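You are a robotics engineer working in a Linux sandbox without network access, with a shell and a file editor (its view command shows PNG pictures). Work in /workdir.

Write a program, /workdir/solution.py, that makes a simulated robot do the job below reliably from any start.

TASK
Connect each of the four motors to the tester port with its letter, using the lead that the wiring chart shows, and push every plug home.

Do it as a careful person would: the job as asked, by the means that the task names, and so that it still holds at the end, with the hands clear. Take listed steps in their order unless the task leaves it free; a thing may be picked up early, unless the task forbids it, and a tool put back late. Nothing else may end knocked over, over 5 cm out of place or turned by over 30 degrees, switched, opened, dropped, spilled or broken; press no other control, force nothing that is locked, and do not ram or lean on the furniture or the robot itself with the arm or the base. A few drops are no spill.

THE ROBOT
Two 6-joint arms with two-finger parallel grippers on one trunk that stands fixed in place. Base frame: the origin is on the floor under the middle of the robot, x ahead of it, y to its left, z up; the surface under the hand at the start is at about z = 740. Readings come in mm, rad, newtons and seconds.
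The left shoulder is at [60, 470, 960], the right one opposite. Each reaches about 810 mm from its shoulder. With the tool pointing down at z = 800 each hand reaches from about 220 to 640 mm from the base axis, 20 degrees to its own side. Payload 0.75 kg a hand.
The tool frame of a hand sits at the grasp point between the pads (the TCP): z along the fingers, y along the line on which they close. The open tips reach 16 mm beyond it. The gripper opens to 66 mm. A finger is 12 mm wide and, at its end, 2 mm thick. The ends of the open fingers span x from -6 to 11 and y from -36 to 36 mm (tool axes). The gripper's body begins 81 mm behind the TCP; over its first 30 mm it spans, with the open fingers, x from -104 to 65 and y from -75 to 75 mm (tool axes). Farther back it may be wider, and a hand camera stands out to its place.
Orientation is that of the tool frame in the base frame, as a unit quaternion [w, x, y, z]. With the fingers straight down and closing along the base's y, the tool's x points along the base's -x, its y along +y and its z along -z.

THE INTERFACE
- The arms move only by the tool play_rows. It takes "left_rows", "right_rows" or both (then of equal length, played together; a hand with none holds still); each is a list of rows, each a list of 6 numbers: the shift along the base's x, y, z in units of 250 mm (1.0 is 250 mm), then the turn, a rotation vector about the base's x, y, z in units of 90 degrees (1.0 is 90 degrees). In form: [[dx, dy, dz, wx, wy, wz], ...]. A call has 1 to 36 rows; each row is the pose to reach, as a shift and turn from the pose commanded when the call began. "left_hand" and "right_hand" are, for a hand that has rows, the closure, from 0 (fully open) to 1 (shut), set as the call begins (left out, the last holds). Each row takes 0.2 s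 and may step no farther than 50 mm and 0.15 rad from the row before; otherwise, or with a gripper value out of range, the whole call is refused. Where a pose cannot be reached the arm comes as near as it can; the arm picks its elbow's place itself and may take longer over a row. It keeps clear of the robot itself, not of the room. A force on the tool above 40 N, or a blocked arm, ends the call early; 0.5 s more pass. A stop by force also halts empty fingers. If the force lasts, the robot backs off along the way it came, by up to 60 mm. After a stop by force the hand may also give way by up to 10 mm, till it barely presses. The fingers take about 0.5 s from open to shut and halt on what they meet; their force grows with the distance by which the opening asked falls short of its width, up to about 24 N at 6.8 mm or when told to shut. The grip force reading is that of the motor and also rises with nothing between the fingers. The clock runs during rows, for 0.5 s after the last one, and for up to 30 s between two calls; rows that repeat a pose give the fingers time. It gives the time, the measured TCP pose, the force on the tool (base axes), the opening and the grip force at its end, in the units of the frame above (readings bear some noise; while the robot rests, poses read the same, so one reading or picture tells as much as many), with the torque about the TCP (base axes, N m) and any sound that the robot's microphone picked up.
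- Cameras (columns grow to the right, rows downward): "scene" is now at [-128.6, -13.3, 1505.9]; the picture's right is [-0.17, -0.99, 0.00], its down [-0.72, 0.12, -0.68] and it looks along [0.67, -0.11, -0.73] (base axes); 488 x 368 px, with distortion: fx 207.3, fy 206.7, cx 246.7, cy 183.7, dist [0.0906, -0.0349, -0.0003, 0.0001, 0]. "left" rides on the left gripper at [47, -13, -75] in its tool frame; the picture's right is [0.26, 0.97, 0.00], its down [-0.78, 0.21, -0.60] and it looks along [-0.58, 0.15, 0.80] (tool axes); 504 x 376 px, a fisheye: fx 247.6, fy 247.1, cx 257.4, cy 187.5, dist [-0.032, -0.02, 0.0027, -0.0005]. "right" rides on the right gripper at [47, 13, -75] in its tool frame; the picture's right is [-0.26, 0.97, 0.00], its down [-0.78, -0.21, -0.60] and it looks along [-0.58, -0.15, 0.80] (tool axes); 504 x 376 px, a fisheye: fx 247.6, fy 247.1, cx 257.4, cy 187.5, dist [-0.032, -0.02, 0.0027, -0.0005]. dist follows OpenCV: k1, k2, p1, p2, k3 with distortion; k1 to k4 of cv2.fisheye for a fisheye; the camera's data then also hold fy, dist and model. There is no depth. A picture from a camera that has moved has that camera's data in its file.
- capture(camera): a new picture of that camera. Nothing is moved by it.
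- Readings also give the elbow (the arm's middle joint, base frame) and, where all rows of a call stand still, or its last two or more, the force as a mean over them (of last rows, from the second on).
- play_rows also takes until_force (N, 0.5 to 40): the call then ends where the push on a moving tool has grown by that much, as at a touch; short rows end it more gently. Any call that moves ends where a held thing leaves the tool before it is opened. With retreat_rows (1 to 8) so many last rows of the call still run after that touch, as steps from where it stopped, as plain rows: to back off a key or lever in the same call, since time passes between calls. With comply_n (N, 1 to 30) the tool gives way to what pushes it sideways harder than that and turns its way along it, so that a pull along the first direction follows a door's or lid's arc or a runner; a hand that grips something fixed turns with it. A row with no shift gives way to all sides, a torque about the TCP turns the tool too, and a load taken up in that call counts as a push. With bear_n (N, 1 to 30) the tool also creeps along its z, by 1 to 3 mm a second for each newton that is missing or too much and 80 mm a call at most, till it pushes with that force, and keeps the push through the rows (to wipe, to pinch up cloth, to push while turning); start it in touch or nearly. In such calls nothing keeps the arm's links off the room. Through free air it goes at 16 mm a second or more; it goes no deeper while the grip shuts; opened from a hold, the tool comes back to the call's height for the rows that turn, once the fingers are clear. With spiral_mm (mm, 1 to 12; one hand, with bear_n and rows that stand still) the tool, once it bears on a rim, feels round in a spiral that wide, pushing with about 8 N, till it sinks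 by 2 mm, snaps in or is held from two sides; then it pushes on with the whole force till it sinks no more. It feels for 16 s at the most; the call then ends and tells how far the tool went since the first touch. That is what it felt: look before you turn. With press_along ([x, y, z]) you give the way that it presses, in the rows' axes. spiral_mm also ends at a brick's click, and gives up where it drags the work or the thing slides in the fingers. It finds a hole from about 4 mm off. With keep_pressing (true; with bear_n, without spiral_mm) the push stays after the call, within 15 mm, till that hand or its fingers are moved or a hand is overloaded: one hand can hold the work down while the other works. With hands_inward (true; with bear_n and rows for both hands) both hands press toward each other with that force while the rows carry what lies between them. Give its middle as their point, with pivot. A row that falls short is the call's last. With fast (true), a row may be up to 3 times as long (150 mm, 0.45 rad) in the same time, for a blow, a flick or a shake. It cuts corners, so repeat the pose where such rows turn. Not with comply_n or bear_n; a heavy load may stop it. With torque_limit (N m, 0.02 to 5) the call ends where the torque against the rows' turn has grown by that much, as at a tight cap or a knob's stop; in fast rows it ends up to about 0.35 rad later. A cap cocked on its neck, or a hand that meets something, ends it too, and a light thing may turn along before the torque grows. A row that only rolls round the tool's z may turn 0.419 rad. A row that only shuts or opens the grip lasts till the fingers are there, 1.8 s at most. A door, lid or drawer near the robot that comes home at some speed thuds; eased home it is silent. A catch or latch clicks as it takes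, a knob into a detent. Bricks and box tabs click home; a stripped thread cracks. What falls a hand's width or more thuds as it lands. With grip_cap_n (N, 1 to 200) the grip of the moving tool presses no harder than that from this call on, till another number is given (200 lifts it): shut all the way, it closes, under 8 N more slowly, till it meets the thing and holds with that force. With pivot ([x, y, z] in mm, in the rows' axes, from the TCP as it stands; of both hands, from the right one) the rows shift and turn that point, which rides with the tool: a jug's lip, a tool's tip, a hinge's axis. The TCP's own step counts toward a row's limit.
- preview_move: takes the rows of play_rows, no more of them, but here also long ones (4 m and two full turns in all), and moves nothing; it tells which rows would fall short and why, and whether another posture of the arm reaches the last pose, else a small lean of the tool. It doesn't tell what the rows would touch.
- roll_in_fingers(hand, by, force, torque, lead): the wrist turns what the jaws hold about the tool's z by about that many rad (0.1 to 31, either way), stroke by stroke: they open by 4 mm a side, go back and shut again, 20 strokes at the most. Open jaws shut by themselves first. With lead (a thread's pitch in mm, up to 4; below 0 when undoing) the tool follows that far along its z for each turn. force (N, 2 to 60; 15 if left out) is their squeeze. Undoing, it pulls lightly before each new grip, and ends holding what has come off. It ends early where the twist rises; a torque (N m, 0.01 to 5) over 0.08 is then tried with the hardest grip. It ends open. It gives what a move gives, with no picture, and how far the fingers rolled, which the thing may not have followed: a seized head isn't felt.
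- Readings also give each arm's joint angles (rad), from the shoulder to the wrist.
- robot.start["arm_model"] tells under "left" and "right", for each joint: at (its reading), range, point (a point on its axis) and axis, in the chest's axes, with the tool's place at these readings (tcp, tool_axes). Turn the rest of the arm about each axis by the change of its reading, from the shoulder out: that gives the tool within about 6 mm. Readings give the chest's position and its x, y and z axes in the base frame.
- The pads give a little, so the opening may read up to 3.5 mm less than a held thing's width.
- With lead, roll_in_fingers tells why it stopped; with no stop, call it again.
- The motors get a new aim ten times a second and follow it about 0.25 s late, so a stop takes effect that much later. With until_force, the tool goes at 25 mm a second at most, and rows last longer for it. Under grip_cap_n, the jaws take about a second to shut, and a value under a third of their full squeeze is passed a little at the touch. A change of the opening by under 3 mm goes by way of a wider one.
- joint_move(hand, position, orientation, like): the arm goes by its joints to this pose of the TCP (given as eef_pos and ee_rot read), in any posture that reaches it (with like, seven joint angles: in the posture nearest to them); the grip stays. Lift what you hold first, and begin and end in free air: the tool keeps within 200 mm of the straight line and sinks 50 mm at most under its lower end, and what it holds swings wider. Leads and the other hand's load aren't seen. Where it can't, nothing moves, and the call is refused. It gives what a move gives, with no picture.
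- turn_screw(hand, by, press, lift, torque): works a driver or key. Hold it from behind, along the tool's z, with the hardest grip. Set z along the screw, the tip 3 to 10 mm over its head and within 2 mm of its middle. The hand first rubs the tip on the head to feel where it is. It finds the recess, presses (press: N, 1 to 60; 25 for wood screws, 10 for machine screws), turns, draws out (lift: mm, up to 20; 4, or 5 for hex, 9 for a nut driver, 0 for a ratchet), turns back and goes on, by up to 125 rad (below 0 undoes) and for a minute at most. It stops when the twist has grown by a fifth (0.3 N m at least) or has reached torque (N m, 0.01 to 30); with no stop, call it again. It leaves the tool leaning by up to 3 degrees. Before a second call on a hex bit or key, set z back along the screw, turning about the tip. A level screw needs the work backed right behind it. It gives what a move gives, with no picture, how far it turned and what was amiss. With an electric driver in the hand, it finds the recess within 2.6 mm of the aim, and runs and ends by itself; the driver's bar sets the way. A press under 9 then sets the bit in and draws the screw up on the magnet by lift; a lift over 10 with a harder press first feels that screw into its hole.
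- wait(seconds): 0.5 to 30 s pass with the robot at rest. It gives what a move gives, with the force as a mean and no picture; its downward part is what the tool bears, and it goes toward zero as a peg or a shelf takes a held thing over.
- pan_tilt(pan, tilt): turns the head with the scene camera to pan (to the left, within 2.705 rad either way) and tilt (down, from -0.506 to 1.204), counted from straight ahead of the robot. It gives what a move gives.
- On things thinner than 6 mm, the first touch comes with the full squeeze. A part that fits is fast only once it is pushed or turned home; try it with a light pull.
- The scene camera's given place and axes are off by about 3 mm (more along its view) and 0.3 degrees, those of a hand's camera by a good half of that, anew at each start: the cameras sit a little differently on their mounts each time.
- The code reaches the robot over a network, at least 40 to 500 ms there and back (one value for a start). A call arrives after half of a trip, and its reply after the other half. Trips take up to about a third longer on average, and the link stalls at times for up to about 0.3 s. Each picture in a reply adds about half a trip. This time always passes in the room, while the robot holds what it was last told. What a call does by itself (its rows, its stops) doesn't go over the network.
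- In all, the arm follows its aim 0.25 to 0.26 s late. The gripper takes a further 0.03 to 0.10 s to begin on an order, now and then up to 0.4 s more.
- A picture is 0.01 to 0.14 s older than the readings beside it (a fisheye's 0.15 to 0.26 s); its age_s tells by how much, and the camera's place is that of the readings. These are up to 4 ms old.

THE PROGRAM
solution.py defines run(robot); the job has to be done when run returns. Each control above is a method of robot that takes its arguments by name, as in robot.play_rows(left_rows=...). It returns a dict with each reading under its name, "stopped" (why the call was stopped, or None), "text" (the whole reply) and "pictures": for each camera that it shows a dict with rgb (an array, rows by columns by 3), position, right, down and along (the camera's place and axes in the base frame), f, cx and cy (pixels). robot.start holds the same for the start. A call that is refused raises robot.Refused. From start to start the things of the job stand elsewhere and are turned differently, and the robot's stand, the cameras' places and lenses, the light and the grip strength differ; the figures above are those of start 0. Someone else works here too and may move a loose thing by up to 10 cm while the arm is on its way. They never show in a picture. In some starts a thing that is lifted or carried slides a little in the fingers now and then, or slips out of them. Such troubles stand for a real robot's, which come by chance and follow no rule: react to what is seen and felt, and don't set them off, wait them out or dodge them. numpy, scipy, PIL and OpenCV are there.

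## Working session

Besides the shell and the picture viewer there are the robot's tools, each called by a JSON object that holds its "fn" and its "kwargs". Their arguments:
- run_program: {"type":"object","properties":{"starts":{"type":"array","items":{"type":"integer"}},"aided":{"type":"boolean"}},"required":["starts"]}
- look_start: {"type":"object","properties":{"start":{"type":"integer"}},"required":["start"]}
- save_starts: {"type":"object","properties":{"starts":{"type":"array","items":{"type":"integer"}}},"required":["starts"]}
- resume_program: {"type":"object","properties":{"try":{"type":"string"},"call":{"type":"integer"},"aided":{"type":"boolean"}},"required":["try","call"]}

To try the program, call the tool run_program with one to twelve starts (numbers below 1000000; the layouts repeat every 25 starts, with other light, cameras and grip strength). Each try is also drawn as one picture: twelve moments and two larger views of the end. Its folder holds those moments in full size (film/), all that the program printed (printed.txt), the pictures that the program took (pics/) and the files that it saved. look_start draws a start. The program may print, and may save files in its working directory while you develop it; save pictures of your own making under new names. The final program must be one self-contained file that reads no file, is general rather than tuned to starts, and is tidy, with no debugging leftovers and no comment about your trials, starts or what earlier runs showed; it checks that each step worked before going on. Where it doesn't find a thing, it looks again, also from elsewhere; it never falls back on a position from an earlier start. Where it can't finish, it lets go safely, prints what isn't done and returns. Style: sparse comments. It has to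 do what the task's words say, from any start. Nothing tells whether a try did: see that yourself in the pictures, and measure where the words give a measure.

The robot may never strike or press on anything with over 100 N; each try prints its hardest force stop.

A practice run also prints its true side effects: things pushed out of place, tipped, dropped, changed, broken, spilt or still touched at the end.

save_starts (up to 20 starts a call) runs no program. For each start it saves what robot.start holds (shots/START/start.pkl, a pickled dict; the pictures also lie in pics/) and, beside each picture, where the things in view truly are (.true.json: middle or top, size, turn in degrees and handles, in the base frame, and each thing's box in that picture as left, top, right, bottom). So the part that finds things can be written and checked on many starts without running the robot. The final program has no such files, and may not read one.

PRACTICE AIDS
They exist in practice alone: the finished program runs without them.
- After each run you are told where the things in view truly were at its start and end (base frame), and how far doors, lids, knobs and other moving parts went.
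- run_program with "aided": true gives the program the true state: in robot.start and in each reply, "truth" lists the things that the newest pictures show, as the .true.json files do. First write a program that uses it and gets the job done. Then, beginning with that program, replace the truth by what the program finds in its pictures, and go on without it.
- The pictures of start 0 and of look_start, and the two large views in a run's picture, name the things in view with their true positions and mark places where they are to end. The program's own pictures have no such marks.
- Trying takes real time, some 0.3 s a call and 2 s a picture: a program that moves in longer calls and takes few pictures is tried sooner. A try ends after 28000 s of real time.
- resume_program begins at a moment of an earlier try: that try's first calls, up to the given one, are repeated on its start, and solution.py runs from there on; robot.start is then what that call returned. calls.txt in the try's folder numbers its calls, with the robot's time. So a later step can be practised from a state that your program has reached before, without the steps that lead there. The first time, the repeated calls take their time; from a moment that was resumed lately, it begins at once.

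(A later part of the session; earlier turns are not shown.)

```bash
cd /workdir && cat src/g_plan.py
```

```text
OPEN, AJAR, SHUT = 66, 26, 0
PLUG_WIDTH, ROLLED_WIDTH, CABLE_WIDTH = (14.0, 17.4), (9.0, 21.5), (0.5, 6.5)
TILTS = {'motor': (35, 28, 41, 20, 14), 'port': (36, 41)}
TRAIL, LIFT, DRAG = 340, 45, 22
# A hand that comes from the far side of a lead's motor is apt to get the cable wound round it.
CROSSING_OVER = 0.5
# A cable that is lifted through the loop of a finished lead is apt to pull that out of its socket.
HOOKING = 7
Grasp = namedtuple('Grasp', 'arm tilt twist lean')
Step = namedtuple('Step', 'colour place grasp site spot by_cable', defaults=(None, None, False))


def hover(tool):
    return (tool @ Pose(-20 * Z)).shifted(25 * Z)


def standoff(mouth, grip):
    return mouth @ TOUCHING @ Pose(-18 * X) @ grip @ Pose(-30 * Z)


def bearing(direction):
    return np.arctan2(direction[1], direction[0])


def heading(pose):
    return bearing(pose.R[:, 0])


def wrapped(angle):
    return (angle + np.pi) % (2 * np.pi) - np.pi


def tail(plug):
    """The point from which a plug's cable is free to bend."""
    return plug(-40 * X)


def trailed(plug, *path):
    """Where a loose plug gets to while the lead's other plug is carried through these poses."""
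    place, angle = plug.p[:2], heading(plug)
    for a, b in zip(path, path[1:]):
        for hand in np.linspace(tail(a), tail(b), 5)[1:, :2]:
            pull = max(norm(place - hand) - TRAIL, 0)
            angle += wrapped(bearing(place - hand) - angle) * (1 - np.exp(-pull / 60))
            place = place - pull * unit(place - hand)
    return lying(place, angle)


def leeway(arm, *poses):
    """The least joint margin at these neighbouring poses of the tool."""
    q = np.array([arm.joints_for(pose) for pose in poses])
    return -1 if np.ptp(q, axis=0).max() > 1.5 else min(map(arm.chain.margin, q))


def turning(arm, start, goal):
    """How far the hand turns between two poses; a joint's limit may send it the long way round."""
    axes = [arm.tool_at(q).R for q in np.linspace(arm.joints_for(start), arm.joints_for(goal), 4)]
    return sum(norm(rotvec(a.T @ b)) for a, b in zip(axes, axes[1:]))


def winding(arm, goal, origin):
    """How far round the fingers a cable that comes from this origin lies once the hand has swept to the goal."""
    path = [arm.q] + arm.sweep(goal, 30 * Z)
    return abs(np.unwrap([bearing(arm.tool_at(q).inv()(origin)) for q in path])[-1])


class Planner:
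    """Chooses which plug to take next, with which hand, and where to."""

    def __init__(self, arms, room, wiring):
        self.arms, self.room, self.rig, self.wiring = arms, room, room.rig, wiring
        self.history, self.setbacks, self.covers = [], [], {}

    def sites(self, colour):
        return [self.rig.site(kind, self.wiring[colour]) for kind in ('motor', 'port')]

    def anchor(self, colour):
        """The plug by which a lead is already tied to the rig, or None."""
        return next((self.rig.mouth(site) @ SEATED for site in self.sites(colour) if site in self.room.seated), None)

    def can_insert(self, arm, site, grip, least=0.06):
        mouth = self.rig.mouth(site)
        return (leeway(arm, standoff(mouth, grip), mouth @ SEATED @ grip) > least
                and self.room.clearance(mouth @ SEATED @ grip, PLUG_WIDTH[1]) > 0.5)

    def can_take(self, grasp, pose, least=0.07, room=7):
        tool = pose @ hold(*grasp[1:])
        return (leeway(grasp.arm, hover(tool), tool, tool.shifted(LIFT * Z)) > least
                and all(self.room.clearance(t, AJAR) > room for t in (tool, tool.shifted(14 * Z), hover(tool))))

    def inserters(self, site):
        options = [(arm, tilt) for tilt in TILTS[site.kind] for arm in self.arms]
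        return [(arm, tilt) for arm, tilt in options if self.can_insert(arm, site, hold(tilt))]

    def tries(self, colour, pose, like=lambda step: True):
        return sum(step.colour == colour and norm(step.place.p - pose.p) < 25 and like(step) for step in self.setbacks)

    def begun(self, colour):
        return any(step.colour == colour for step in self.history)

    def queue(self, bench):
        """The unfinished leads: one that is begun comes first, then those on top, then those nearest the rig."""
        def merit(colour):
            setbacks = sum(step.colour == colour for step in self.setbacks)
            return bench.lane(colour) + 900 * self.begun(colour) - 300 * len(self.covers.get(colour, ())) - 130 * setbacks
        return sorted(filter(self.room.unplugged, LEADS), key=merit, reverse=True)

    def steps(self, bench):
        """The steps that could be taken next, the most promising first."""
        for colour in self.queue(bench):
            for options in Prospects(self, bench, colour).rounds():
                yield from (step for _, step in sorted(options, key=lambda option: option[0]))


class Prospects:
    """What can be done with one lead as it lies; costs count roughly in extra moves."""

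    def __init__(self, planner, bench, colour):
        self.planner, self.bench, self.colour = planner, bench, colour
        self.rig, self.room = planner.rig, planner.room
        self.anchor, self.plugs = planner.anchor(colour), bench.plugs(colour)
        self.sites = [site for site in planner.sites(colour) if site not in self.room.seated]
        self.inserters = {site: planner.inserters(site) for site in self.sites}
        self.side = np.sign(MOTOR_Y[planner.sites(colour)[0].index])
        self.shifts = sum(step.colour == colour and not step.site for step in planner.history)
        self.takers = {site: [(arm, hold(tilt)) for arm, tilt in self.inserters[site] if tilt in (20, 36, 41)]
                       for site in self.sites}

    def rounds(self):
        """Lists of costs and steps; the dearer kinds are only worked out if no cheap step will do."""
        options = []
        for kind, limit in ((self.insertions, 1.5), (self.relocations, 4.5)):
            options += [option for plug in self.plugs for option in self.weigh(plug, kind)]
            yield [option for option in options if option[0] < limit]
            options = [option for option in options if option[0] >= limit]
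        yield options + list(self.tows())

    def weigh(self, plug, kind):
        place, tries = plug.pose, self.planner.tries
        other, site = None, self.sites[0]
        if not self.anchor:
            other = next((p.pose for p in self.plugs if p is not plug), place @ Pose(-385 * X, rot(np.pi * Z)))
            site = self.sites[int((other.p[1] - place.p[1]) * MOTOR_Y[site.index] > 0)]
        doubt = 10 * max(0.8 - plug.score, 0) + 0.6 * tries(self.colour, place)
        doubt += min(self.bench.clutter(self.colour, place, 16) / 150, 0.6)
        doubt += np.interp(self.room.snag(place.p), (-12, 0, 30, 45), (0, 1.2, 1.2, 0))
        for cost, step in kind(place, site, other):
            alike = tries(self.colour, place, lambda failed: bool(failed.site) == bool(step.site))
            same = tries(self.colour, place, lambda failed: failed.grasp == step.grasp)
            yield cost + doubt + 0.6 * alike + 0.6 * same, step

    def trouble(self, plug, site):
        """What it would cost to get a plug that lies like this to its socket."""
        reach = min((np.interp(min(leeway(arm, plug @ Pose(0 * X, rot(Z * turn)) @ grip) for turn in (-0.2, 0.2)),
                               (-0.35, 0.05, 0.3), (1.5, 0.9, 0)) + CROSSING_OVER * (arm.sign != self.side)
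                     for arm, grip in self.takers[site]), default=1.5)
        depth = self.rig.pose.inv()(plug.p)[0]
        return (reach + min(self.bench.clutter(self.colour, plug, 24) / 200, 1)
                + np.interp(self.room.snag(plug.p, self.rig.mouth(site).p), (-50, 0, 40), (0, 1.3, 1.8))
                + np.interp(depth, (-340, -305, -115, -85, -60, -35), (2, 0, 0, 0.4, 1.2, 2.5)))

    def insertions(self, place, site, other):
        grasps = []
        for lean, twist, (arm, tilt) in product((0, 9, -9), (0, 8, -8), self.inserters[site]):
            if self.planner.can_take(grasp := Grasp(arm, tilt, twist, lean), place):
                tool = place @ hold(*grasp[1:])
                grasps.append((abs(lean) / 40 + abs(twist) / 100 + TILTS[site.kind].index(tilt) / 50
                               + CROSSING_OVER * (arm.sign != self.side)
                               + 2 * max(0.2 - leeway(arm, tool, hover(tool)), 0), grasp))
        for cost, grasp in sorted(grasps, key=lambda option: option[0])[:5]:
            extra, via = 0, None
            cost += HOOKING * (self.room.snag(place.p, self.rig.mouth(site).p) > 0)
            if other and site.kind == 'port':
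                extra = 2.5 + self.trouble(other, self.sites[0])
            elif other:
                extra, via = self.draw(grasp, place, other)
            yield cost + extra, Step(self.colour, place, grasp, site, via)

    def draw(self, grasp, place, other):
        """A detour on the way to the motor that draws the lead's other plug to where it can be taken."""
        motor, port = self.sites
        goal, grip = self.rig.mouth(motor) @ SEATED, hold(grasp.tilt)
        options = [(self.trouble(trailed(other, place, goal), port), None)]
        lengths = range(30, 300, 20) if self.room.snag(place.p) <= 0 else []
        for length, turn in product(lengths, np.arange(-40, 41, 10) * DEG):
            point = place.p + rot(Z * turn) @ unit(place.p - other.p) * length
            via = lying(point, bearing(point - other.p)).shifted(LIFT * Z)
            if abs(point[1] - self.rig.pose.p[1]) < 360 and 220 < point[0] < self.rig.pose.p[0] - 60:
                cost = self.trouble(trailed(other, place, via, goal), port) + 0.05 + length / 600 + 0.3 * abs(turn)
                options.append((cost, via))
        for cost, via in sorted(options, key=lambda option: option[0]):
            if not via or (leeway(grasp.arm, place @ grip, via @ grip) > 0.05
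                           and self.room.clearance(via @ grip, AJAR, grip) > 10):
                return 0.6 * cost, via

    def places(self):
        return self.rig.pose(lattice((-305, -270, 0), (-95, 270, 0), 30))

    def spots(self, place, site, other):
        """Where a plug would stay put and be easy to take, with the cost, best first."""
        spots = []
        for point in self.places():
            if other:
                end = trailed(other, place, lying(point, bearing(point - other.p)))
                angle, span = bearing(point - end.p), norm((point - end.p)[:2])
                cost = max(min(norm(place.p - other.p), 360) - span, 0) / 100
            else:
                away = (point - tail(self.anchor))[:2]
                angle, span = bearing(away), norm(away) + 50 * abs(self.anchor.R[2, 0])
                angle += 0.5 * wrapped(angle - np.pi) * abs(self.anchor.R[0, 0])
                cost = max(250 - span, 0) / 100 + (span > TRAIL - 45)
            if cost >= 1 or norm(point - place.p) < 30:
                continue
            cost += norm(point - place.p) / 500
            cost += 0.5 * sum(step.colour == self.colour and not step.site and norm(step.spot.p - point) < 45
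                              for step in self.planner.history)
            if other:
                far = self.sites[site == self.sites[0]]
                cost += (0.3 if far.kind == 'port' else 1.3) * self.trouble(end, far)
            weight = 0.3 if other and site.kind == 'port' else 1.3
            for turn in np.array([0, 25, -25, 50, -50]) * DEG:
                spot = lying(point, angle + turn)
                spots.append((cost + 0.8 * turn ** 2 + weight * self.trouble(spot, site), spot))
        return sorted(spots, key=lambda spot: spot[0])

    def moves(self, place, spots, leans):
        """Grasps that can shift something from its place to one of the spots: cost, grasp and spot."""
        can_take, options = self.planner.can_take, []
        for lean, twist, tilt, arm in product(leans, (0, 180), (0, 15, -15, 30, -30), self.planner.arms):
            grasp, grip = Grasp(arm, tilt, twist, lean), hold(tilt, twist, lean)
            if options and abs(lean) > abs(options[0][1].lean):
                break
            if can_take(grasp, place):
                fitting = ((cost, spot) for cost, spot in spots[:250]
                           if can_take(grasp, spot, 0.1) and turning(arm, place @ grip, spot @ grip) < 2.8)
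                for cost, spot in islice(fitting, 1):
                    cost += abs(tilt) / 150 + twist / 900 + abs(lean) / 40 + 3 * max(0.2 - leeway(arm, place @ grip), 0)
                    options.append((cost, grasp, spot))
        return options

    def relocations(self, place, site, other):
        for cost, grasp, spot in self.moves(place, self.spots(place, site, other), (0, 9, -9, 16, -16, 24, -24)):
            cost += 0.2 * self.shifts + HOOKING * (self.room.snag(place.p, spot.p) > 0)
            yield 1 + cost, Step(self.colour, place, grasp, spot=spot)

    def tows(self):
        """Ways to draw a plug that cannot be taken, or is not seen, into the open by its cable."""
        stretches = [place for place in self.bench.stretches(self.colour) if self.room.snag(place.p) < -15]
        ends = [plug.pose.p for plug in self.plugs]
        if stretches and len(ends) < len(self.sites) and (ends or self.anchor):
            known = ends[0] if ends else self.anchor.p
            ends.append(max((s.p for s in stretches), key=lambda p: norm(p - known)))
        for end in ends:
            site = min(self.sites, key=lambda site: norm(self.rig.mouth(site).p - end))
            stretches.sort(key=lambda s: abs(norm(s.p - end) - 50) + 60 * self.planner.tries(self.colour, s))
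            for place in stretches[:4]:
                for cost, grasp, spot in self.moves(place, self.towing_spots(place, end, site), (0, 12, -12)):
                    cost += self.planner.tries(self.colour, place) - self.trouble(lying(end, heading(place)), site)
                    yield 5 + cost + 0.3 * self.shifts, Step(self.colour, place, grasp, None, spot, True)

    def towing_spots(self, place, end, site):
        """Where to drag this piece of cable so that the plug at its end follows; with the cost, best first."""
        length, spots = norm(place.p - end), []
        for goal in self.places():
            if self.anchor and norm(goal - tail(self.anchor)) > max(TRAIL - 90 - length, norm(place.p - tail(self.anchor))):
                continue
            if norm(end - goal) > length + 50 and max(map(self.room.snag, np.linspace(place.p, goal, 8))) < -15:
                angle = bearing(end - goal)
                turn = wrapped(2 * (angle - heading(place))) / 2
                spots.append((self.trouble(lying(goal + unit(end - goal) * length, angle), site)
                              + norm(goal - place.p) / 200, lying(goal, heading(place) + turn)))
        return sorted(spots, key=lambda spot: spot[0])
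```

```bash
cd /workdir && cat src/z_job.py
```

```text
ARCHES = [30 * Z, 70 * Z, 50 * Z - 60 * X, 110 * Z - 40 * X, 80 * Z - 130 * X, 0 * Z]
# A hand that pushes gives way toward the robot's middle, so it aims off the mouth: outward and to the plug's top.
AIM = {'motor': (2.2, 0.8), 'port': (1.7, 0.0)}
# Each try at a socket: the gap before the push, a further offset from that aim, and the width of the spiral.
TRIES = [(2.5, (0, 0), 4), (3.5, (-1.1, 0.8), 6), (3.5, (1.0, -0.8), 4), (3, (-1.1, -0.8), 7)]
PROUD = 1.5


class Job:
    def __init__(self, robot):
        self.robot = robot
        self.arms = [Arm(robot, 'left'), Arm(robot, 'right')]
        self.rig = self.room = self.planner = None
        self.held = self.bench = None
        self.grasps, self.rechecked = {}, []

    def do(self):
        self.locate_rig()
        for arm in self.arms:
            self.calibrate(arm)
        if len(self.rig.letters) < len(SITES):
            raise Mishap('the letters on the motors and ports could not be read')
        self.planner = Planner(self.arms, self.room, self.read_wiring())
        idle = 0
        for _ in range(50):
            if len(self.room.seated) == len(SITES) or any(arm.heard_pop for arm in self.arms):
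                if self.inspect() and len(self.room.seated) == len(SITES):
                    return
                continue
            bench = self.survey(idle)
            step = next((step for step in self.planner.steps(bench) if self.permitted(step)), None)
            idle = 0 if step else idle + 1
            if step:
                self.attempt(step)
            elif idle > 4:
                raise Mishap('no remaining plug can be found or reached')
        raise Mishap('too many tries have failed')

    def name(self, site):
        return f'{site.kind} {self.rig.letters[site]}'

    def route(self, arm, goal, flipped=False, low=False):
        load = self.held[1] if self.held else None

        def clearance(tool):
            return self.room.clearance(tool, arm.opening, load) if self.room else 99
        wanted, options = min(25, clearance(arm.pose) - 1, clearance(goal) - 1), []
        for arch in ARCHES[-1:] * low + ARCHES:
            path = arm.sweep(goal, arch, flipped)
            if min(arm.chain.margin(q, flipped != arm.flipped) for q in path) > min(0.03, arm.chain.margin(arm.q)):
                options.append((min(clearance(arm.tool_at(q)) for q in path), path))
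                if options[-1][0] >= wanted:
                    break
        room, path = max(options, key=lambda option: option[0], default=(0, None))
        return path if path and room >= min(6, wanted) else None

    def travel(self, arm, goal, opening=None, **manner):
        for _ in range(2):
            if path := self.route(arm, goal, **manner):
                with suppress(Shortfall):
                    return arm.follow(path, 22 if self.held else 36, opening)
        raise Mishap(f'there is no clear way for the {arm.side} hand')

    def park(self, arm, variant=0):
        """Lifts a hand to where it is out of the way and overlooks its half of the mat."""
        lane = self.bench.lane(self.planner.queue(self.bench)[0]) if self.bench and len(self.room.seated) < 8 else 400
        x, y, z, yaw = [(np.clip(lane, 330, 395), 240, 990, 95), (330, 280, 1030, 95), (420, 210, 990, 110)][variant % 3]
        middle = self.rig.pose.p[1] if self.rig else 0
        goal = pointing((x, arm.sign * y + 0.7 * middle, z), -arm.sign * yaw, -15)
        if norm(arm.pose.p - goal.p) > 15:
            self.travel(arm, goal, OPEN)

    def locate_rig(self):
        for arm in self.arms:
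            self.park(arm)
        for variant, pan in enumerate((0, 0.25, -0.25)):
            for arm in self.arms:
                self.park(arm, variant)
            self.robot.pan_tilt(pan=pan, tilt=0.85)
            view = View(self.robot.capture(camera='scene')['pictures']['scene'])
            view.balance(lattice((250, -250, TABLE), (450, 250, TABLE), 10))
            if pose := find_rig(view):
                self.rig = Rig(pose)
                self.room = Room(self.rig)
                return
        raise Mishap('the motors and the tester were not found')

    def calibrate(self, arm):
        """Shows the rig to a hand's camera from several sides, and reads the letters meanwhile."""
        fixes = 0
        for x, y, z, yaw, pitch in [(-120, 60, 135, 0, 42), (-115, 165, 105, 0, 45), (-100, 70, 120, 0, 25),
                                    (-125, 20, 140, -10, 40), (-130, 130, 130, -20, 25), (-120, 210, 100, -15, 35),
                                    (-150, 110, 150, 0, 35), (-90, 110, 110, 10, 20)]:
            goal = self.rig.pose @ pointing((x, arm.sign * y, z), arm.sign * yaw, pitch)
            if leeway(arm, goal) < 0.1:
                continue
            self.travel(arm, goal, OPEN)
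            view = arm.look(self.rig)
            if arm.fix(view, self.rig, rough=fixes < 2):
                fixes += 1
                if self.rig.read(view):
                    arm.fix(view, self.rig)
            unread = arm is self.arms[-1] and len(self.rig.letters) < len(SITES)
            if fixes >= 3 and not unread:
                break
        self.park(arm)
        if fixes < 2:
            raise Mishap(f'the {arm.side} camera does not recognise the rig')

    def read_wiring(self):
        arm, evidence = self.arms[0], {colour: np.zeros(4) for colour in LEADS}
        for x, y, z, yaw in [(-190, 140, 260, -22), (-160, 140, 270, -36), (-160, 160, 250, -10), (-220, 200, 300, -30)]:
            self.travel(arm, self.rig.pose @ pointing((x, y, z), yaw, 15), OPEN)
            for colour, scores in read_chart(arm.look(self.rig), self.rig).items():
                evidence[colour] = max(evidence[colour], scores, key=distinctness)
            if letters := assign(list(evidence.values())):
                print('chart:', ', '.join(f'{colour} lead for {letter}' for colour, letter in zip(LEADS, letters)))
                return dict(zip(LEADS, letters))
        raise Mishap('the wiring chart could not be read')

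    def see(self, arm):
        view = arm.look(self.rig)
        if self.held:
            plug = arm.pose @ self.held[1].inv()
            view.hide([plug(BODY), plug(NOSE), plug(BOOT)], 5)
        arm.fix(view, self.rig)
        return view

    def survey(self, variant):
        for arm in self.arms:
            self.park(arm, variant)
        self.bench = Bench(self.room, [self.see(arm) for arm in self.arms])
        self.sort_out()
        return self.bench

    def sort_out(self):
        """Looks closely at the crossings of a lead that is next, since lifting it from under another would kink that."""
        covers = self.planner.covers = {}
        while (colour := self.planner.queue(self.bench)[0]) not in covers and not self.planner.begun(colour):
            covers[colour] = set()
            for place in self.bench.contacts(colour):
                if view := self.close_up(place):
                    covers[colour] |= set(filter(self.room.unplugged, overlying(view, colour, place)))

    def close_up(self, place):
        """A picture from close above a place on the mat, or None."""
        for (yaw, pitch), arm in product([(90, 0), (60, 5), (0, 10)], sorted(self.arms, key=lambda arm: -arm.sign * place[1])):
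            over = pointing(place, -arm.sign * yaw, pitch)
            goal = over.shifted(-165 * unit(over.R @ arm.mount.R[:, 2] - 0.6 * Z)) @ Pose(-arm.mount.p)
            if leeway(arm, goal) > 0.1 and self.room.clearance(goal, OPEN) > 15 and self.reaches(arm, goal):
                self.travel(arm, goal, OPEN)
                view = self.see(arm)
                self.park(arm)
                return view

    def reaches(self, arm, goal, *beyond):
        """Whether the room and the robot's own body leave the hand a way there."""
        path = self.route(arm, goal)
        return bool(path) and arm.would_reach(path + [arm.joints_for(pose) for pose in beyond])

    def permitted(self, step):
        tool = step.place @ hold(*step.grasp[1:])
        return self.reaches(step.grasp.arm, hover(tool), tool.shifted(-6 * X))

    def attempt(self, step):
        arm = step.grasp.arm
        self.planner.history.append(step)
        try:
            if not self.take(step):
                self.planner.setbacks.append(step)
                return self.lay_down(arm, self.tipped(arm, step.place if step.site else step.spot))
            if not step.site:
                return self.lay_down(arm, step.spot, step.by_cable)
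            if step.spot:
                arm.move(step.spot @ self.held[1], pace=15)
            self.insert(arm, step.site, step.place(-TRAIL * X))
            self.grasps[step.site] = arm, hold(step.grasp.tilt)
            self.make_sure(step.site)
        except Mishap as mishap:
            print(f'{step.colour} lead: {mishap}')
            self.planner.setbacks.append(step)
            self.recover(arm, step.place)

    def take(self, step):
        """Grips and lifts a plug or its cable; false if the plug turns out to have lain on its edge."""
        grasp, place = step.grasp, step.place
        arm, grip = grasp.arm, hold(*grasp[1:])
        self.travel(arm, hover(place @ grip), AJAR)
        for _ in range(3):
            view = self.see(arm)
            arm.tips_found = arm.tips_found or arm.find_tips(view)
            expected, place = place, (locate_cable if step.by_cable else locate_plug)(view, step.colour, place)
            if place is None:
                raise Mishap('it is no longer where it was seen')
            if not self.planner.can_take(grasp, place, 0.02, 3.5):
                raise Mishap('it cannot be taken as it lies')
            if norm(place.p - expected.p) < 12 and abs(wrapped(heading(place) - heading(expected))) < 20 * DEG:
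                break
            arm.move(hover(place @ grip))
        low, high = CABLE_WIDTH if step.by_cable else np.add(PLUG_WIDTH, (0, abs(grasp.lean) / 7))
        crowded = not step.by_cable and crowding(view, step.colour, place) > 15
        for rise in (3, 5) if crowded else (0, 3.5):
            if arm.opening < AJAR - 3:
                self.let_go(arm)
            arm.approach((place @ grip).shifted(rise * Z), 14 * Z, 1.5)
            arm.stay(opening=SHUT)
            width = arm.opening
            if width < high or step.by_cable:
                break
        rolled = not (step.by_cable or crowded) and ROLLED_WIDTH[0] < width < ROLLED_WIDTH[1]
        if not (low < width < high or rolled):
            raise Mishap(f'the fingers closed to {width} mm')
        self.held = step.colour, hold(grasp.tilt, 0, grasp.lean / 2) if step.site else grip
        arm.move(arm.pose.shifted((DRAG if step.by_cable else LIFT) * Z), pace=12)
        return low < width < high

    def tipped(self, arm, spot):
        """A way to put down a plug that lay on its edge so that it falls flat."""
        grip, way = self.held[1], (-1) ** len(self.planner.history)
        for lean in way * np.array([45, -45, 37, -37, 25, -25]) * DEG:
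            tipped = spot.shifted(5 * Z) @ Pose(0 * X, rot(X * lean))
            if leeway(arm, tipped @ grip, (tipped @ grip).shifted(LIFT * Z)) > 0.05 and self.room.clearance(tipped @ grip, AJAR) > 3:
                return tipped
        return spot

    def lay_down(self, arm, spot, low=False):
        tool = spot @ self.held[1]
        self.travel(arm, tool.shifted((DRAG if low else LIFT) * Z), low=low)
        arm.move(tool.shifted(0.5 * Z), pace=8)
        self.let_go(arm)
        arm.move(arm.pose.shifted(45 * Z), pace=15)

    def let_go(self, arm):
        arm.stay(opening=AJAR)
        self.held = None

    def study_grip(self, arm, site):
        """Measures how the plug sits in the fingers, and where the hand is."""
        colour, grip = self.held
        view = self.see(arm)
        pose, length = fit_plug(view, colour, arm.pose @ grip.inv(), (3, 2, 3, 4, 6, 3))
        if length < 40:
            raise Mishap('the plug does not sit in the fingers as it should')
        self.held = colour, pose.inv() @ arm.pose
        if not self.planner.can_insert(arm, site, self.held[1], 0.02):
            raise Mishap('the plug has shifted too far in the fingers')
        return self.held[1]

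    def insert(self, arm, site, origin):
        colour, grip = self.held
        mouth = self.rig.mouth(site)
        axis = mouth.R[:, 0]
        anchor = self.planner.anchor(colour)
        origin = tail(anchor) if anchor else origin
        flipped = site.kind == 'port' and winding(arm, standoff(mouth, grip), origin) > np.pi
        self.travel(arm, standoff(mouth, grip), flipped=flipped)
        for run_in, offset, spiral in TRIES:
            outward, upward = np.add(AIM[site.kind], offset)
            aim = mouth @ TOUCHING @ Pose((0, outward * arm.sign * mouth.R[1, 1], upward))
            grip = self.study_grip(arm, site)
            arm.move(aim @ Pose(-8 * X) @ grip, pace=12)
            grip = self.study_grip(arm, site)
            if arm.approach(aim @ Pose(-run_in * X) @ grip, -9 * axis, 0.4, arm.inch) < 1:
                self.push(arm, site, spiral)
            if 'snap' in arm.reply.get('heard', ''):
                self.room.seated[site] = colour
                return self.back_off(arm)
            arm.move(arm.pose.shifted(-15 * axis), standoff(mouth, grip), pace=10)
        raise Mishap(f'the plug did not go into {self.name(site)}')

    def push(self, arm, site, spiral):
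        arm.stay(bear_n=15, spiral_mm=spiral, press_along=self.rig.mouth(site).R[:, 0].tolist())

    def back_off(self, arm):
        self.let_go(arm)
        arm.move(arm.pose @ Pose(-45 * Z), pace=12)

    def make_sure(self, site):
        """With the open hand close behind a plug: pushes it home if it stands out, then leaves its cable's loop."""
        (arm, grip), colour, home = self.grasps[site], self.room.seated[site], self.rig.mouth(site) @ SEATED
        for tolerance in (PROUD, 2 * PROUD):
            out = stand_out(self.see(arm), colour, home)
            if not tolerance < out < 8:
                break
            tool = home @ Pose(-out * X) @ grip
            arm.approach(tool, -14 * tool.R[:, 2], 1.0)
            arm.stay(opening=SHUT)
            if PLUG_WIDTH[0] < arm.opening < PLUG_WIDTH[1]:
                self.push(arm, site, 2)
                arm.sync()
            self.back_off(arm)
        arm.move(arm.pose @ Pose(-55 * Z), pace=20)

    def measure_seats(self):
        """How far each plug that was pushed home now stands out, by the view that is kindest to it."""
        out = dict.fromkeys(self.room.seated, np.inf)
        for (x, y, z, pitch), arm in product([(-150, 110, 150, 35), (-120, 190, 170, 25), (-160, 30, 140, 40)], self.arms):
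            sites = [site for site in out if out[site] > PROUD and (site.index < 2) == (arm.sign > 0)]
            goal = self.rig.pose @ pointing((x, arm.sign * y, z), 0, pitch)
            if sites and leeway(arm, goal) > 0.1:
                self.travel(arm, goal, OPEN)
                view = self.see(arm)
                for site in sites:
                    out[site] = min(out[site], stand_out(view, self.room.seated[site], self.rig.mouth(site) @ SEATED))
                self.park(arm)
        return out

    def inspect(self):
        """Sees to plugs that a cable has tugged at; tells whether all were found home."""
        for arm in self.arms:
            self.park(arm)
            arm.heard_pop = False
        amiss = {site: out for site, out in self.measure_seats().items() if out > PROUD * (1 + self.rechecked.count(site))}
        for site, out in amiss.items():
            print(f'{self.room.seated[site]} lead: no longer home in {self.name(site)}')
            if out > 8:
                del self.room.seated[site]
                continue
            self.rechecked.append(site)
            arm, grip = self.grasps[site]
            behind = self.rig.mouth(site) @ SEATED @ grip @ Pose(-45 * Z)
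            try:
                self.travel(arm, behind @ Pose(-55 * Z), AJAR + 7)
                arm.move(behind, pace=15)
                self.make_sure(site)
                self.park(arm)
            except Mishap as mishap:
                print(f'at {self.name(site)}: {mishap}')
                self.recover(arm)
        return not amiss

    def recover(self, arm, place=None):
        """Lays what the hand still holds back where it was taken, and lifts the hand clear."""
        for _ in range(3):
            try:
                if self.held and arm.opening > 0.8:
                    self.lay_down(arm, place.shifted(8 * Z))
                else:
                    self.let_go(arm)
                    arm.move((arm.pose @ Pose(-20 * Z)).shifted(20 * Z), pace=12)
                return self.park(arm)
            except Mishap as mishap:
                print(f'while backing out: {mishap}')
        self.held = None

    def report(self):
        seated = self.room.seated if self.room else {}
        for site in SITES if self.planner else []:
            print(f'{self.name(site)}:', f'{seated[site]} lead' if site in seated else 'NOT connected')
        if not self.planner:
            print('no motor is connected')


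def run(robot):
    job = Job(robot)
    try:
        job.do()
    except Mishap as mishap:
        print(f'stopping: {mishap}')
    for arm in job.arms:
        with suppress(Mishap):
            job.park(arm)
    job.report()
```

```bash
cd /workdir && cat src/a_geom.py src/b_view.py src/d_plug.py
```

```text
"""Connects each motor to the tester port with its letter, by the lead that the chart shows."""
from collections import namedtuple
from contextlib import suppress
from itertools import combinations, islice, product

import cv2
import numpy as np
from scipy.optimize import linear_sum_assignment
from scipy.spatial import cKDTree
from scipy.spatial.transform import Rotation

X, Y, Z = np.eye(3)
DEG = np.pi / 180
TABLE = 740.0


class Mishap(Exception):
    """A step did not go as planned."""


class Shortfall(Mishap):
    """An arm could not follow its rows to the end."""


def unit(v):
    return np.asarray(v, float) / (np.linalg.norm(v) + 1e-12)


def norm(v):
    return float(np.linalg.norm(v))


def skew(v):
    return np.array([[0, -v[2], v[1]], [v[2], 0, -v[0]], [-v[1], v[0], 0]])


def rot(vector):
    return cv2.Rodrigues(np.asarray(vector, float))[0]


def rotvec(R):
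    return Rotation.from_matrix(R).as_rotvec()


def squared_up(R):
    u, _, vt = np.linalg.svd(R)
    return u @ vt


def angle_about(axis, a, b):
    return np.arctan2(axis @ skew(a) @ b, a @ b - (a @ axis) * (b @ axis))


def corners(low, high):
    return np.array([[x, y, z] for x in (low[0], high[0]) for y in (low[1], high[1])
                     for z in (low[2], high[2])], float)


def lattice(low, high, step):
    axes = [np.linspace(a, b, int(np.ceil((b - a) / step)) + 1) for a, b in zip(low, high)]
    return np.array(list(product(*axes)))


class Pose:
    def __init__(self, p, R=np.eye(3)):
        self.p, self.R = np.array(p, float), np.array(R, float)

    def __matmul__(self, other):
        return Pose(self.p + self.R @ other.p, self.R @ other.R)

    def __call__(self, points):
        return np.asarray(points, float) @ self.R.T + self.p

    def inv(self):
        return Pose(-self.p @ self.R, self.R.T)

    def shifted(self, d):
        return Pose(self.p + d, self.R)

    def nudged(self, twist):
        return Pose(self.p + twist[:3], rot(twist[3:]) @ self.R)

    def minus(self, other):
        return np.r_[self.p - other.p, rotvec(self.R @ other.R.T)]


def robust_fit(residuals, start, covariance, scale=2.0):
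    """Fits parameters with a zero-mean prior to outlier-ridden rows of residuals."""
    white = np.linalg.inv(np.linalg.cholesky(covariance))
    step = 1e-3 * np.sqrt(np.diag(covariance))
    x = np.array(start, float)
    for _ in range(6):
        r = residuals(x)
        size = np.linalg.norm(r, axis=1, keepdims=True)
        weight = 1 / np.sqrt(1 + (size / max(scale, 1.5 * np.median(size))) ** 2)
        J = np.array([((residuals(x + d) - r) * weight).ravel() for d in np.diag(step)]).T / step
        information = J.T @ J + white.T @ white
        change = np.linalg.solve(information, J.T @ (r * weight).ravel() + white.T @ white @ x)
        x -= change
        if change @ information @ change < 0.01:
            break
    return x, np.linalg.inv(information)


# Hue, its spread (degrees) and saturation, with the bench mat taken as grey.
COLOURS = {'red': (2, 13, 0.58), 'yellow': (46, 13, 0.6), 'green': (119, 28, 0.36), 'blue': (221, 28, 0.42),
           'orange': (23, 10, 0.65)}
LEADS = ('red', 'yellow', 'green', 'blue')
CHROMA = np.array([[1, -0.5, -0.5], [0, 0.866, -0.866]], np.float32)


class View:
    """A picture, its lens and the best estimate of the camera's pose."""
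    ray_tables = {}

    def __init__(self, picture):
        self.rgb = np.asarray(picture['rgb'], np.float32)
        self.grey = self.rgb.mean(2)
        self.size = np.array(self.grey.shape[::-1])
        self.f = np.array([picture['f'], picture.get('fy', picture['f'])])
        self.c = np.array([picture['cx'], picture['cy']])
        self.k = np.array(picture['dist'], float)
        self.fisheye = picture['model'] == 'fisheye'
        axes = np.array([picture['right'], picture['down'], picture['along']], float)
        self.read = self.pose = Pose(picture['position'], squared_up(axes.T))
        lens = (*self.f, *self.c, *self.k)
        if lens not in self.ray_tables:
            self.ray_tables[lens] = self.unproject(np.dstack(np.meshgrid(*map(np.arange, self.size))))
        self.rays = self.ray_tables[lens]
        self.open = self.clear = self.rays[..., 2] > (0.56 if self.fisheye else 0)
        self.white = np.full(3, 170, np.float32)
        self.maps = {}

    def pixels(self, P):
        k = self.k
        if self.fisheye:
            r = np.maximum(np.hypot(P[..., 0], P[..., 1]), 1e-9)
            t = np.arctan2(r, P[..., 2])
            gain = t / r * np.polyval([*k[::-1], 1], np.minimum(t, 1.4) ** 2)
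            return P[..., :2] * gain[..., None] * self.f + self.c
        m = P[..., :2] / np.maximum(P[..., 2:], 1e-6)
        r2 = np.minimum((m * m).sum(-1, keepdims=True), 2.5)
        tangential = 2 * m * (m @ k[3:1:-1])[..., None] + r2 * k[3:1:-1]
        return (m * np.polyval([k[4], k[1], k[0], 1], r2) + tangential) * self.f + self.c

    def unproject(self, uv):
        m = (uv - self.c) / self.f
        for _ in range(20):
            t = np.linalg.norm(m, axis=-1, keepdims=True) + 1e-9
            t_ray = t if self.fisheye else np.arctan(t)
            ray = np.concatenate([m / t * np.sin(t_ray), np.cos(t_ray)], -1)
            m = m + 0.8 * (uv - self.pixels(ray)) / self.f
        return ray

    def project(self, points, pose=None):
        pose = pose or self.pose
        return self.pixels((np.asarray(points, float) - pose.p) @ pose.R)

    def on_level(self, uv, z):
        d = self.pose.R @ self.unproject(np.asarray(uv, float))
        return self.pose.p + d * (z - self.pose.p[2]) / min(d[2], -1e-3)

    def sample(self, image, uv):
        maps = np.asarray(uv, np.float32)
        flat = maps.reshape(-1, maps.shape[-2] if maps.ndim > 2 else 1, 2)
        out = cv2.remap(np.asarray(image, np.float32), flat, None, cv2.INTER_LINEAR)
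        return out.reshape(maps.shape[:-1] + image.shape[2:])

    def sees(self, points):
        return self.sample(self.clear, self.project(points)) > 0.99

    def balance(self, points):
        """Takes the white balance from those points of the mat that are in view."""
        values = self.sample(self.rgb, self.project(points))[self.sees(points)]
        values = values[values.max(1) < 252]
        if len(values) > 60:
            light = values.sum(1)
            self.white = np.median(values[light >= np.percentile(light, 40)], 0)
            self.maps = {}
        return len(values) > 60

    def tint(self, colour):
        """Linear in the pixel values, so blur does not shift its edges."""
        hue = COLOURS[colour][0] * DEG
        return (self.rgb / self.white) @ (np.float32([np.cos(hue), np.sin(hue)]) @ CHROMA)

    def share(self, colour):
        """How much of each pixel has this colour, from 0 to 1."""
        if colour not in self.maps:
            n = cv2.GaussianBlur(self.rgb, (0, 0), 0.7) / self.white
            chroma = n @ CHROMA.T
            hue, spread, saturation = COLOURS[colour]
            off = (np.arctan2(chroma[..., 1], chroma[..., 0]) / DEG - hue + 180) % 360 - 180
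            strength = np.linalg.norm(chroma, axis=2) / (n.max(2) + 0.15) / saturation
            gate = np.exp(-(off / spread) ** 4)
            self.maps[colour] = (np.clip((strength - 0.15) / 0.7, 0, 1) * gate).astype(np.float32)
        return self.maps[colour]

    def leads(self):
        """The pixels on and next to any lead."""
        if LEADS not in self.maps:
            self.maps[LEADS] = cv2.dilate(np.uint8(sum(map(self.share, LEADS)) > 0.45), np.ones((5, 5))) > 0
        return self.maps[LEADS]

    def silhouette(self, solids, grow=0, pose=None):
        """The pixels that convex solids, each given by its corners, cover."""
        mask = np.zeros(self.grey.shape, np.uint8)
        for points in solids:
            hull = cv2.convexHull(np.int32(np.clip(self.project(points, pose), -3000, 3000) * 8))
            cv2.fillConvexPoly(mask, hull, 1, shift=3)
            if grow:
                cv2.polylines(mask, [hull], True, 1, 2 * grow, shift=3)
        return mask > 0

    def hide(self, solids, grow=3):
        self.clear = self.clear & ~self.silhouette(solids, grow)


def correlate(image, template, mask):
    """Normalised correlation of a masked template at every place in the image."""
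    def slide(a, b):
        return cv2.matchTemplate(a, b.astype(np.float32), cv2.TM_CCORR)
    count = mask.sum()
    centred = (template - template[mask].mean()) * mask
    spread = np.maximum(slide(image * image, mask) - slide(image, mask) ** 2 / count, 0)
    return slide(image, centred) / np.sqrt((spread + 16 * count) * ((centred ** 2).sum() + 1e-6))


def summit(scores, least):
    """The best place in a map of scores, to a fraction of a pixel from its middle, and its score."""
    i, j = np.unravel_index(scores.argmax(), scores.shape)
    n = scores[max(i - 1, 0):i + 2, max(j - 1, 0):j + 2]
    if scores[i, j] < least or n.shape != (3, 3):
        return None
    mixed = (n[0, 0] + n[2, 2] - n[0, 2] - n[2, 0]) / 4
    curve = np.array([[n[1] @ [1, -2, 1], mixed], [mixed, n[:, 1] @ [1, -2, 1]]])
    if np.linalg.eigvalsh(curve)[1] > -0.003:
        return None
    offset = np.linalg.solve(curve, [(n[1, 0] - n[1, 2]) / 2, (n[0, 1] - n[2, 1]) / 2])
    return np.array([j, i]) - len(scores) // 2 + np.clip(offset, -1, 1), scores[i, j]


def cut(image, low, high):
    """The part of an image between two corners, black beyond its border."""
    shift = np.float32([[1, 0, -low[0]], [0, 1, -low[1]]])
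    size = tuple(int(v) for v in np.subtract(high, low))
    return cv2.warpAffine(np.asarray(image, np.float32), shift, size, flags=cv2.INTER_NEAREST)


# A plug's axes: x toward its nose, y across its width, z through its thickness.
BODY_LOW, BODY_HIGH, ROUNDING = np.array([-16.0, -8.1, -5.65]), np.array([7.0, 8.1, 5.65]), 0.5
NOSE_LOW, NOSE_HIGH = np.array([7.0, -6.2, -2.8]), np.array([15.0, 6.2, 2.8])
BOOT_LOW, BOOT_HIGH = np.array([-23.5, -3.0, -3.0]), np.array([-16.0, 3.0, 3.0])
BODY = corners(BODY_LOW, BODY_HIGH)
NOSE, BOOT = corners(NOSE_LOW, NOSE_HIGH), corners(BOOT_LOW, BOOT_HIGH)
STUB = corners((-36, -1.6, -2.6), (-24, 1.6, 0.6))
SEATED, TOUCHING = Pose(-8.0 * X), Pose(-15.0 * X)


def lying(place, heading, on_edge=False):
    R = rot(Z * heading) @ rot(X * np.pi / 2 * on_edge)
    return Pose((place[0], place[1], TABLE + (8.5 if on_edge else 6.0)), R)


def crosses(eye, points, low, high):
    """Whether the sight lines from the eye to the points pass through a box."""
    d = points - eye + 1e-9
    a, b = (low - eye) / d, (high - eye) / d
    enter, leave = np.minimum(a, b).max(-1), np.maximum(a, b).min(-1)
    return (enter < leave) & (enter < 1) & (leave > 0)


def sketch(view, pose, low, high):
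    """Blurred silhouettes of a plug's body, lead, nose and boot in a box of the picture."""
    size = tuple(int(v) for v in high - low)
    labels = np.zeros((size[1] * 3, size[0] * 3), np.uint8)
    parts = sorted(enumerate((BODY, STUB, NOSE, BOOT), 1),
                   key=lambda part: -norm(pose(part[1].mean(0)) - view.pose.p))
    for label, points in parts:
        uv = (view.project(pose(points)) - low) * 3 + 1
        cv2.fillConvexPoly(labels, cv2.convexHull(np.int32(np.clip(uv, -3000, 3000) * 8)), label, shift=3)
    layers = np.dstack([labels == i for i in (1, 2, 3, 4)]).astype(np.float32)
    return cv2.GaussianBlur(cv2.resize(layers, size, interpolation=cv2.INTER_AREA), (0, 0), 1.1)


def match_plug(view, colour, pose, slack):
    """Slides a plug of this pose by up to slack mm over the picture: best score and shift."""
    scale = view.f[0] / norm(pose.p - view.pose.p)
    uv = view.project(pose(np.vstack([NOSE, BODY, STUB])))
    rim, reach = int(2 + 4 * scale), int(1 + slack * scale)
    low, high = uv.min(0).astype(int) - rim - 1, uv.max(0).astype(int) + rim + 3
    if max(high - low) > 350:
        return 0.0, np.zeros(2)
    shrink = max(1, int(scale))
    layers = sketch(view, pose, low, high)
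    solid = np.uint8(layers[..., [0, 2, 3]].sum(2) > 0.3)
    window = np.maximum(cv2.dilate(solid, np.ones((2 * rim + 1,) * 2)), layers[..., 1] > 0.1)
    shape = layers[..., 0] + 0.8 * layers[..., 1]
    seen, share, light = (cut(image, low - reach, high + reach) for image in
                          (view.clear, view.share(colour), view.rgb.min(2) / view.white.min()))

    def slide(image, kernel):
        return cv2.matchTemplate(image[::shrink, ::shrink], np.float32(kernel[::shrink, ::shrink]), cv2.TM_CCORR)
    share, area = share * seen, (shape[::shrink, ::shrink] ** 2).sum()
    expected = 0.8 * slide(seen, shape ** 2) + 0.2 * area
    score = 2 * slide(share, shape) / (expected + slide(share * share, window) + 1e-6)
    nose, boot = ((slide(np.minimum(light, 1.3) * seen, layers[..., i]) + 1.5) / (slide(seen, layers[..., i]) + 2)
                  for i in (2, 3))
    score *= 0.85 + 0.15 * np.clip(1.5 * (nose - boot), -1, 1)
    _, best, _, at = cv2.minMaxLoc(score)
    return best, np.array(at) * shrink - reach


def find_plugs(view, colour, low, high, edgewise=False):
    """Plugs of a colour that lie on the bench within a rectangle: (score, pose), best first."""
    pitch = 2.0
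    xs, ys = (np.arange(a - 30, b + 30, pitch) for a, b in zip(low, high))
    grid = np.dstack([*np.meshgrid(xs, ys), np.full((len(ys), len(xs)), TABLE + 7)])
    top = view.sample(view.share(colour) * view.clear, view.project(grid))
    blob = cv2.GaussianBlur(top, (0, 0), 5 / pitch) - cv2.GaussianBlur(top, (0, 0), 22 / pitch)
    blob *= (grid[..., :2] >= low).all(2) & (grid[..., :2] <= high).all(2)
    peaks = np.argwhere((blob == cv2.dilate(blob, np.ones((11, 11)))) & (blob > 0.16))
    found = []
    for i, j in sorted(peaks, key=lambda at: -blob[tuple(at)])[:5]:
        def trial(place, heading, on_edge, slack):
            pose = lying(place, heading, on_edge) @ Pose(4.5 * X)
            score, shift = match_plug(view, colour, pose, slack)
            middle = pose(-4.5 * X)
            return score, view.on_level(view.project(middle) + shift, middle[2]), heading, on_edge
        best = max((trial(grid[i, j], h * DEG, False, 9) for h in range(0, 360, 15)), key=lambda t: t[0])
        score, place, heading, on_edge = max(
            (trial(best[1], best[2] + h * DEG, e, 4) for h in range(-12, 13, 4) for e in range(1 + edgewise)),
            key=lambda t: t[0])
        pose = lying(place, heading, on_edge) @ Pose(4.5 * X)
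        found.append((score, pose))
    found.sort(key=lambda f: -f[0])
    return [f for n, f in enumerate(found) if all(norm(f[1].p - g[1].p) > 16 for g in found[:n])]


def outline(eye):
    """Points on the outline of a plug's body as seen from the eye, and their outward normals."""
    low, high = BODY_LOW + ROUNDING, BODY_HIGH - ROUNDING
    points, normals = [], []
    for k in range(3):
        i, j = (k + 1) % 3, (k + 2) % 3
        for a, sa in ((low[i], -1), (high[i], 1)):
            for b, sb in ((low[j], -1), (high[j], 1)):
                if (sa * (eye[i] - a) > 0) != (sb * (eye[j] - b) > 0):
                    p = np.zeros((int(high[k] - low[k]) - 1, 3))
                    p[:, i], p[:, j], p[:, k] = a, b, np.linspace(low[k] + 1, high[k] - 1, len(p))
                    n = unit(np.cross(np.eye(3)[k], p[0] - eye))
                    n *= np.sign(n[i] * sa + n[j] * sb)
                    points.append(p + ROUNDING * n)
                    normals.append(np.tile(n, (len(p), 1)))
    points, normals = np.vstack(points), np.vstack(normals)
    hidden = (crosses(eye, points, NOSE_LOW - [-1, 1, 1], NOSE_HIGH + 1)
              | crosses(eye, points, BOOT_LOW - [15, 1, 1], BOOT_HIGH + [-1, 1, 1]))
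    return points[~hidden], normals[~hidden]


def fit_plug(view, colour, prior, spread, start=None, reaches=(7, 4, 3)):
    """Fits a plug's outline; spread is the prior's uncertainty in the plug's axes (mm, degrees).

    Returns the pose and the length of outline, in mm, that agrees with it."""
    tint, share = view.tint(colour), view.share(colour)
    covariance = np.diag(np.r_[spread[:3], np.multiply(spread[3:], DEG)] ** 2)
    x = (prior.inv() @ (start or prior)).minus(Pose((0, 0, 0)))

    def placed(x):
        return prior @ Pose(x[:3], rot(x[3:]))
    for reach in reaches:
        pose = placed(x)
        points, normals = outline(pose.inv()(view.pose.p))
        uv = view.project(pose(points))
        out = view.project(pose(points + 0.3 * normals)) - uv
        out /= np.linalg.norm(out, axis=1, keepdims=True)
        steps = np.arange(-reach - 2, reach + 2.1, 0.5)
        line = uv[:, None] + steps[:, None] * out[:, None]
        side = out[:, None, ::-1] * [1, -1]
        profile = sum(view.sample(tint, line + s * side) for s in (-1, 0, 1)) / 3
        drop = cv2.GaussianBlur(profile[:, :-4] - profile[:, 4:], (5, 1), 1.2)
        member = view.sample(share, line)
        leaves = cv2.dilate(member[:, :-4] - member[:, 4:], np.ones((1, 7))) > 0.2
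        at = np.clip((drop * leaves).argmax(1), 1, drop.shape[1] - 2)
        row = np.arange(len(at))
        a, b, c = (drop[row, at + d] for d in (-1, 0, 1))
        good = (b > 0.03) & (b >= a) & (b >= c) & leaves[row, at]
        for d in (-3, 3):
            good &= view.sample(view.open, line[row, at + 2] + d * out) > 0.99
        if good.sum() < 12:
            return pose, 0
        edge = uv + out * (steps[at + 2] + 0.25 * (a - c) / np.minimum(a - 2 * b + c, -1e-6))[:, None]
        points, edge, out = points[good], edge[good], out[good]

        def misses(x):
            return ((view.project(placed(x)(points)) - edge) * out).sum(1, keepdims=True) / 0.6
        x, _ = robust_fit(misses, x, covariance, 1.0)
    return placed(x), int((np.abs(misses(x)) < 1.5).sum())
```

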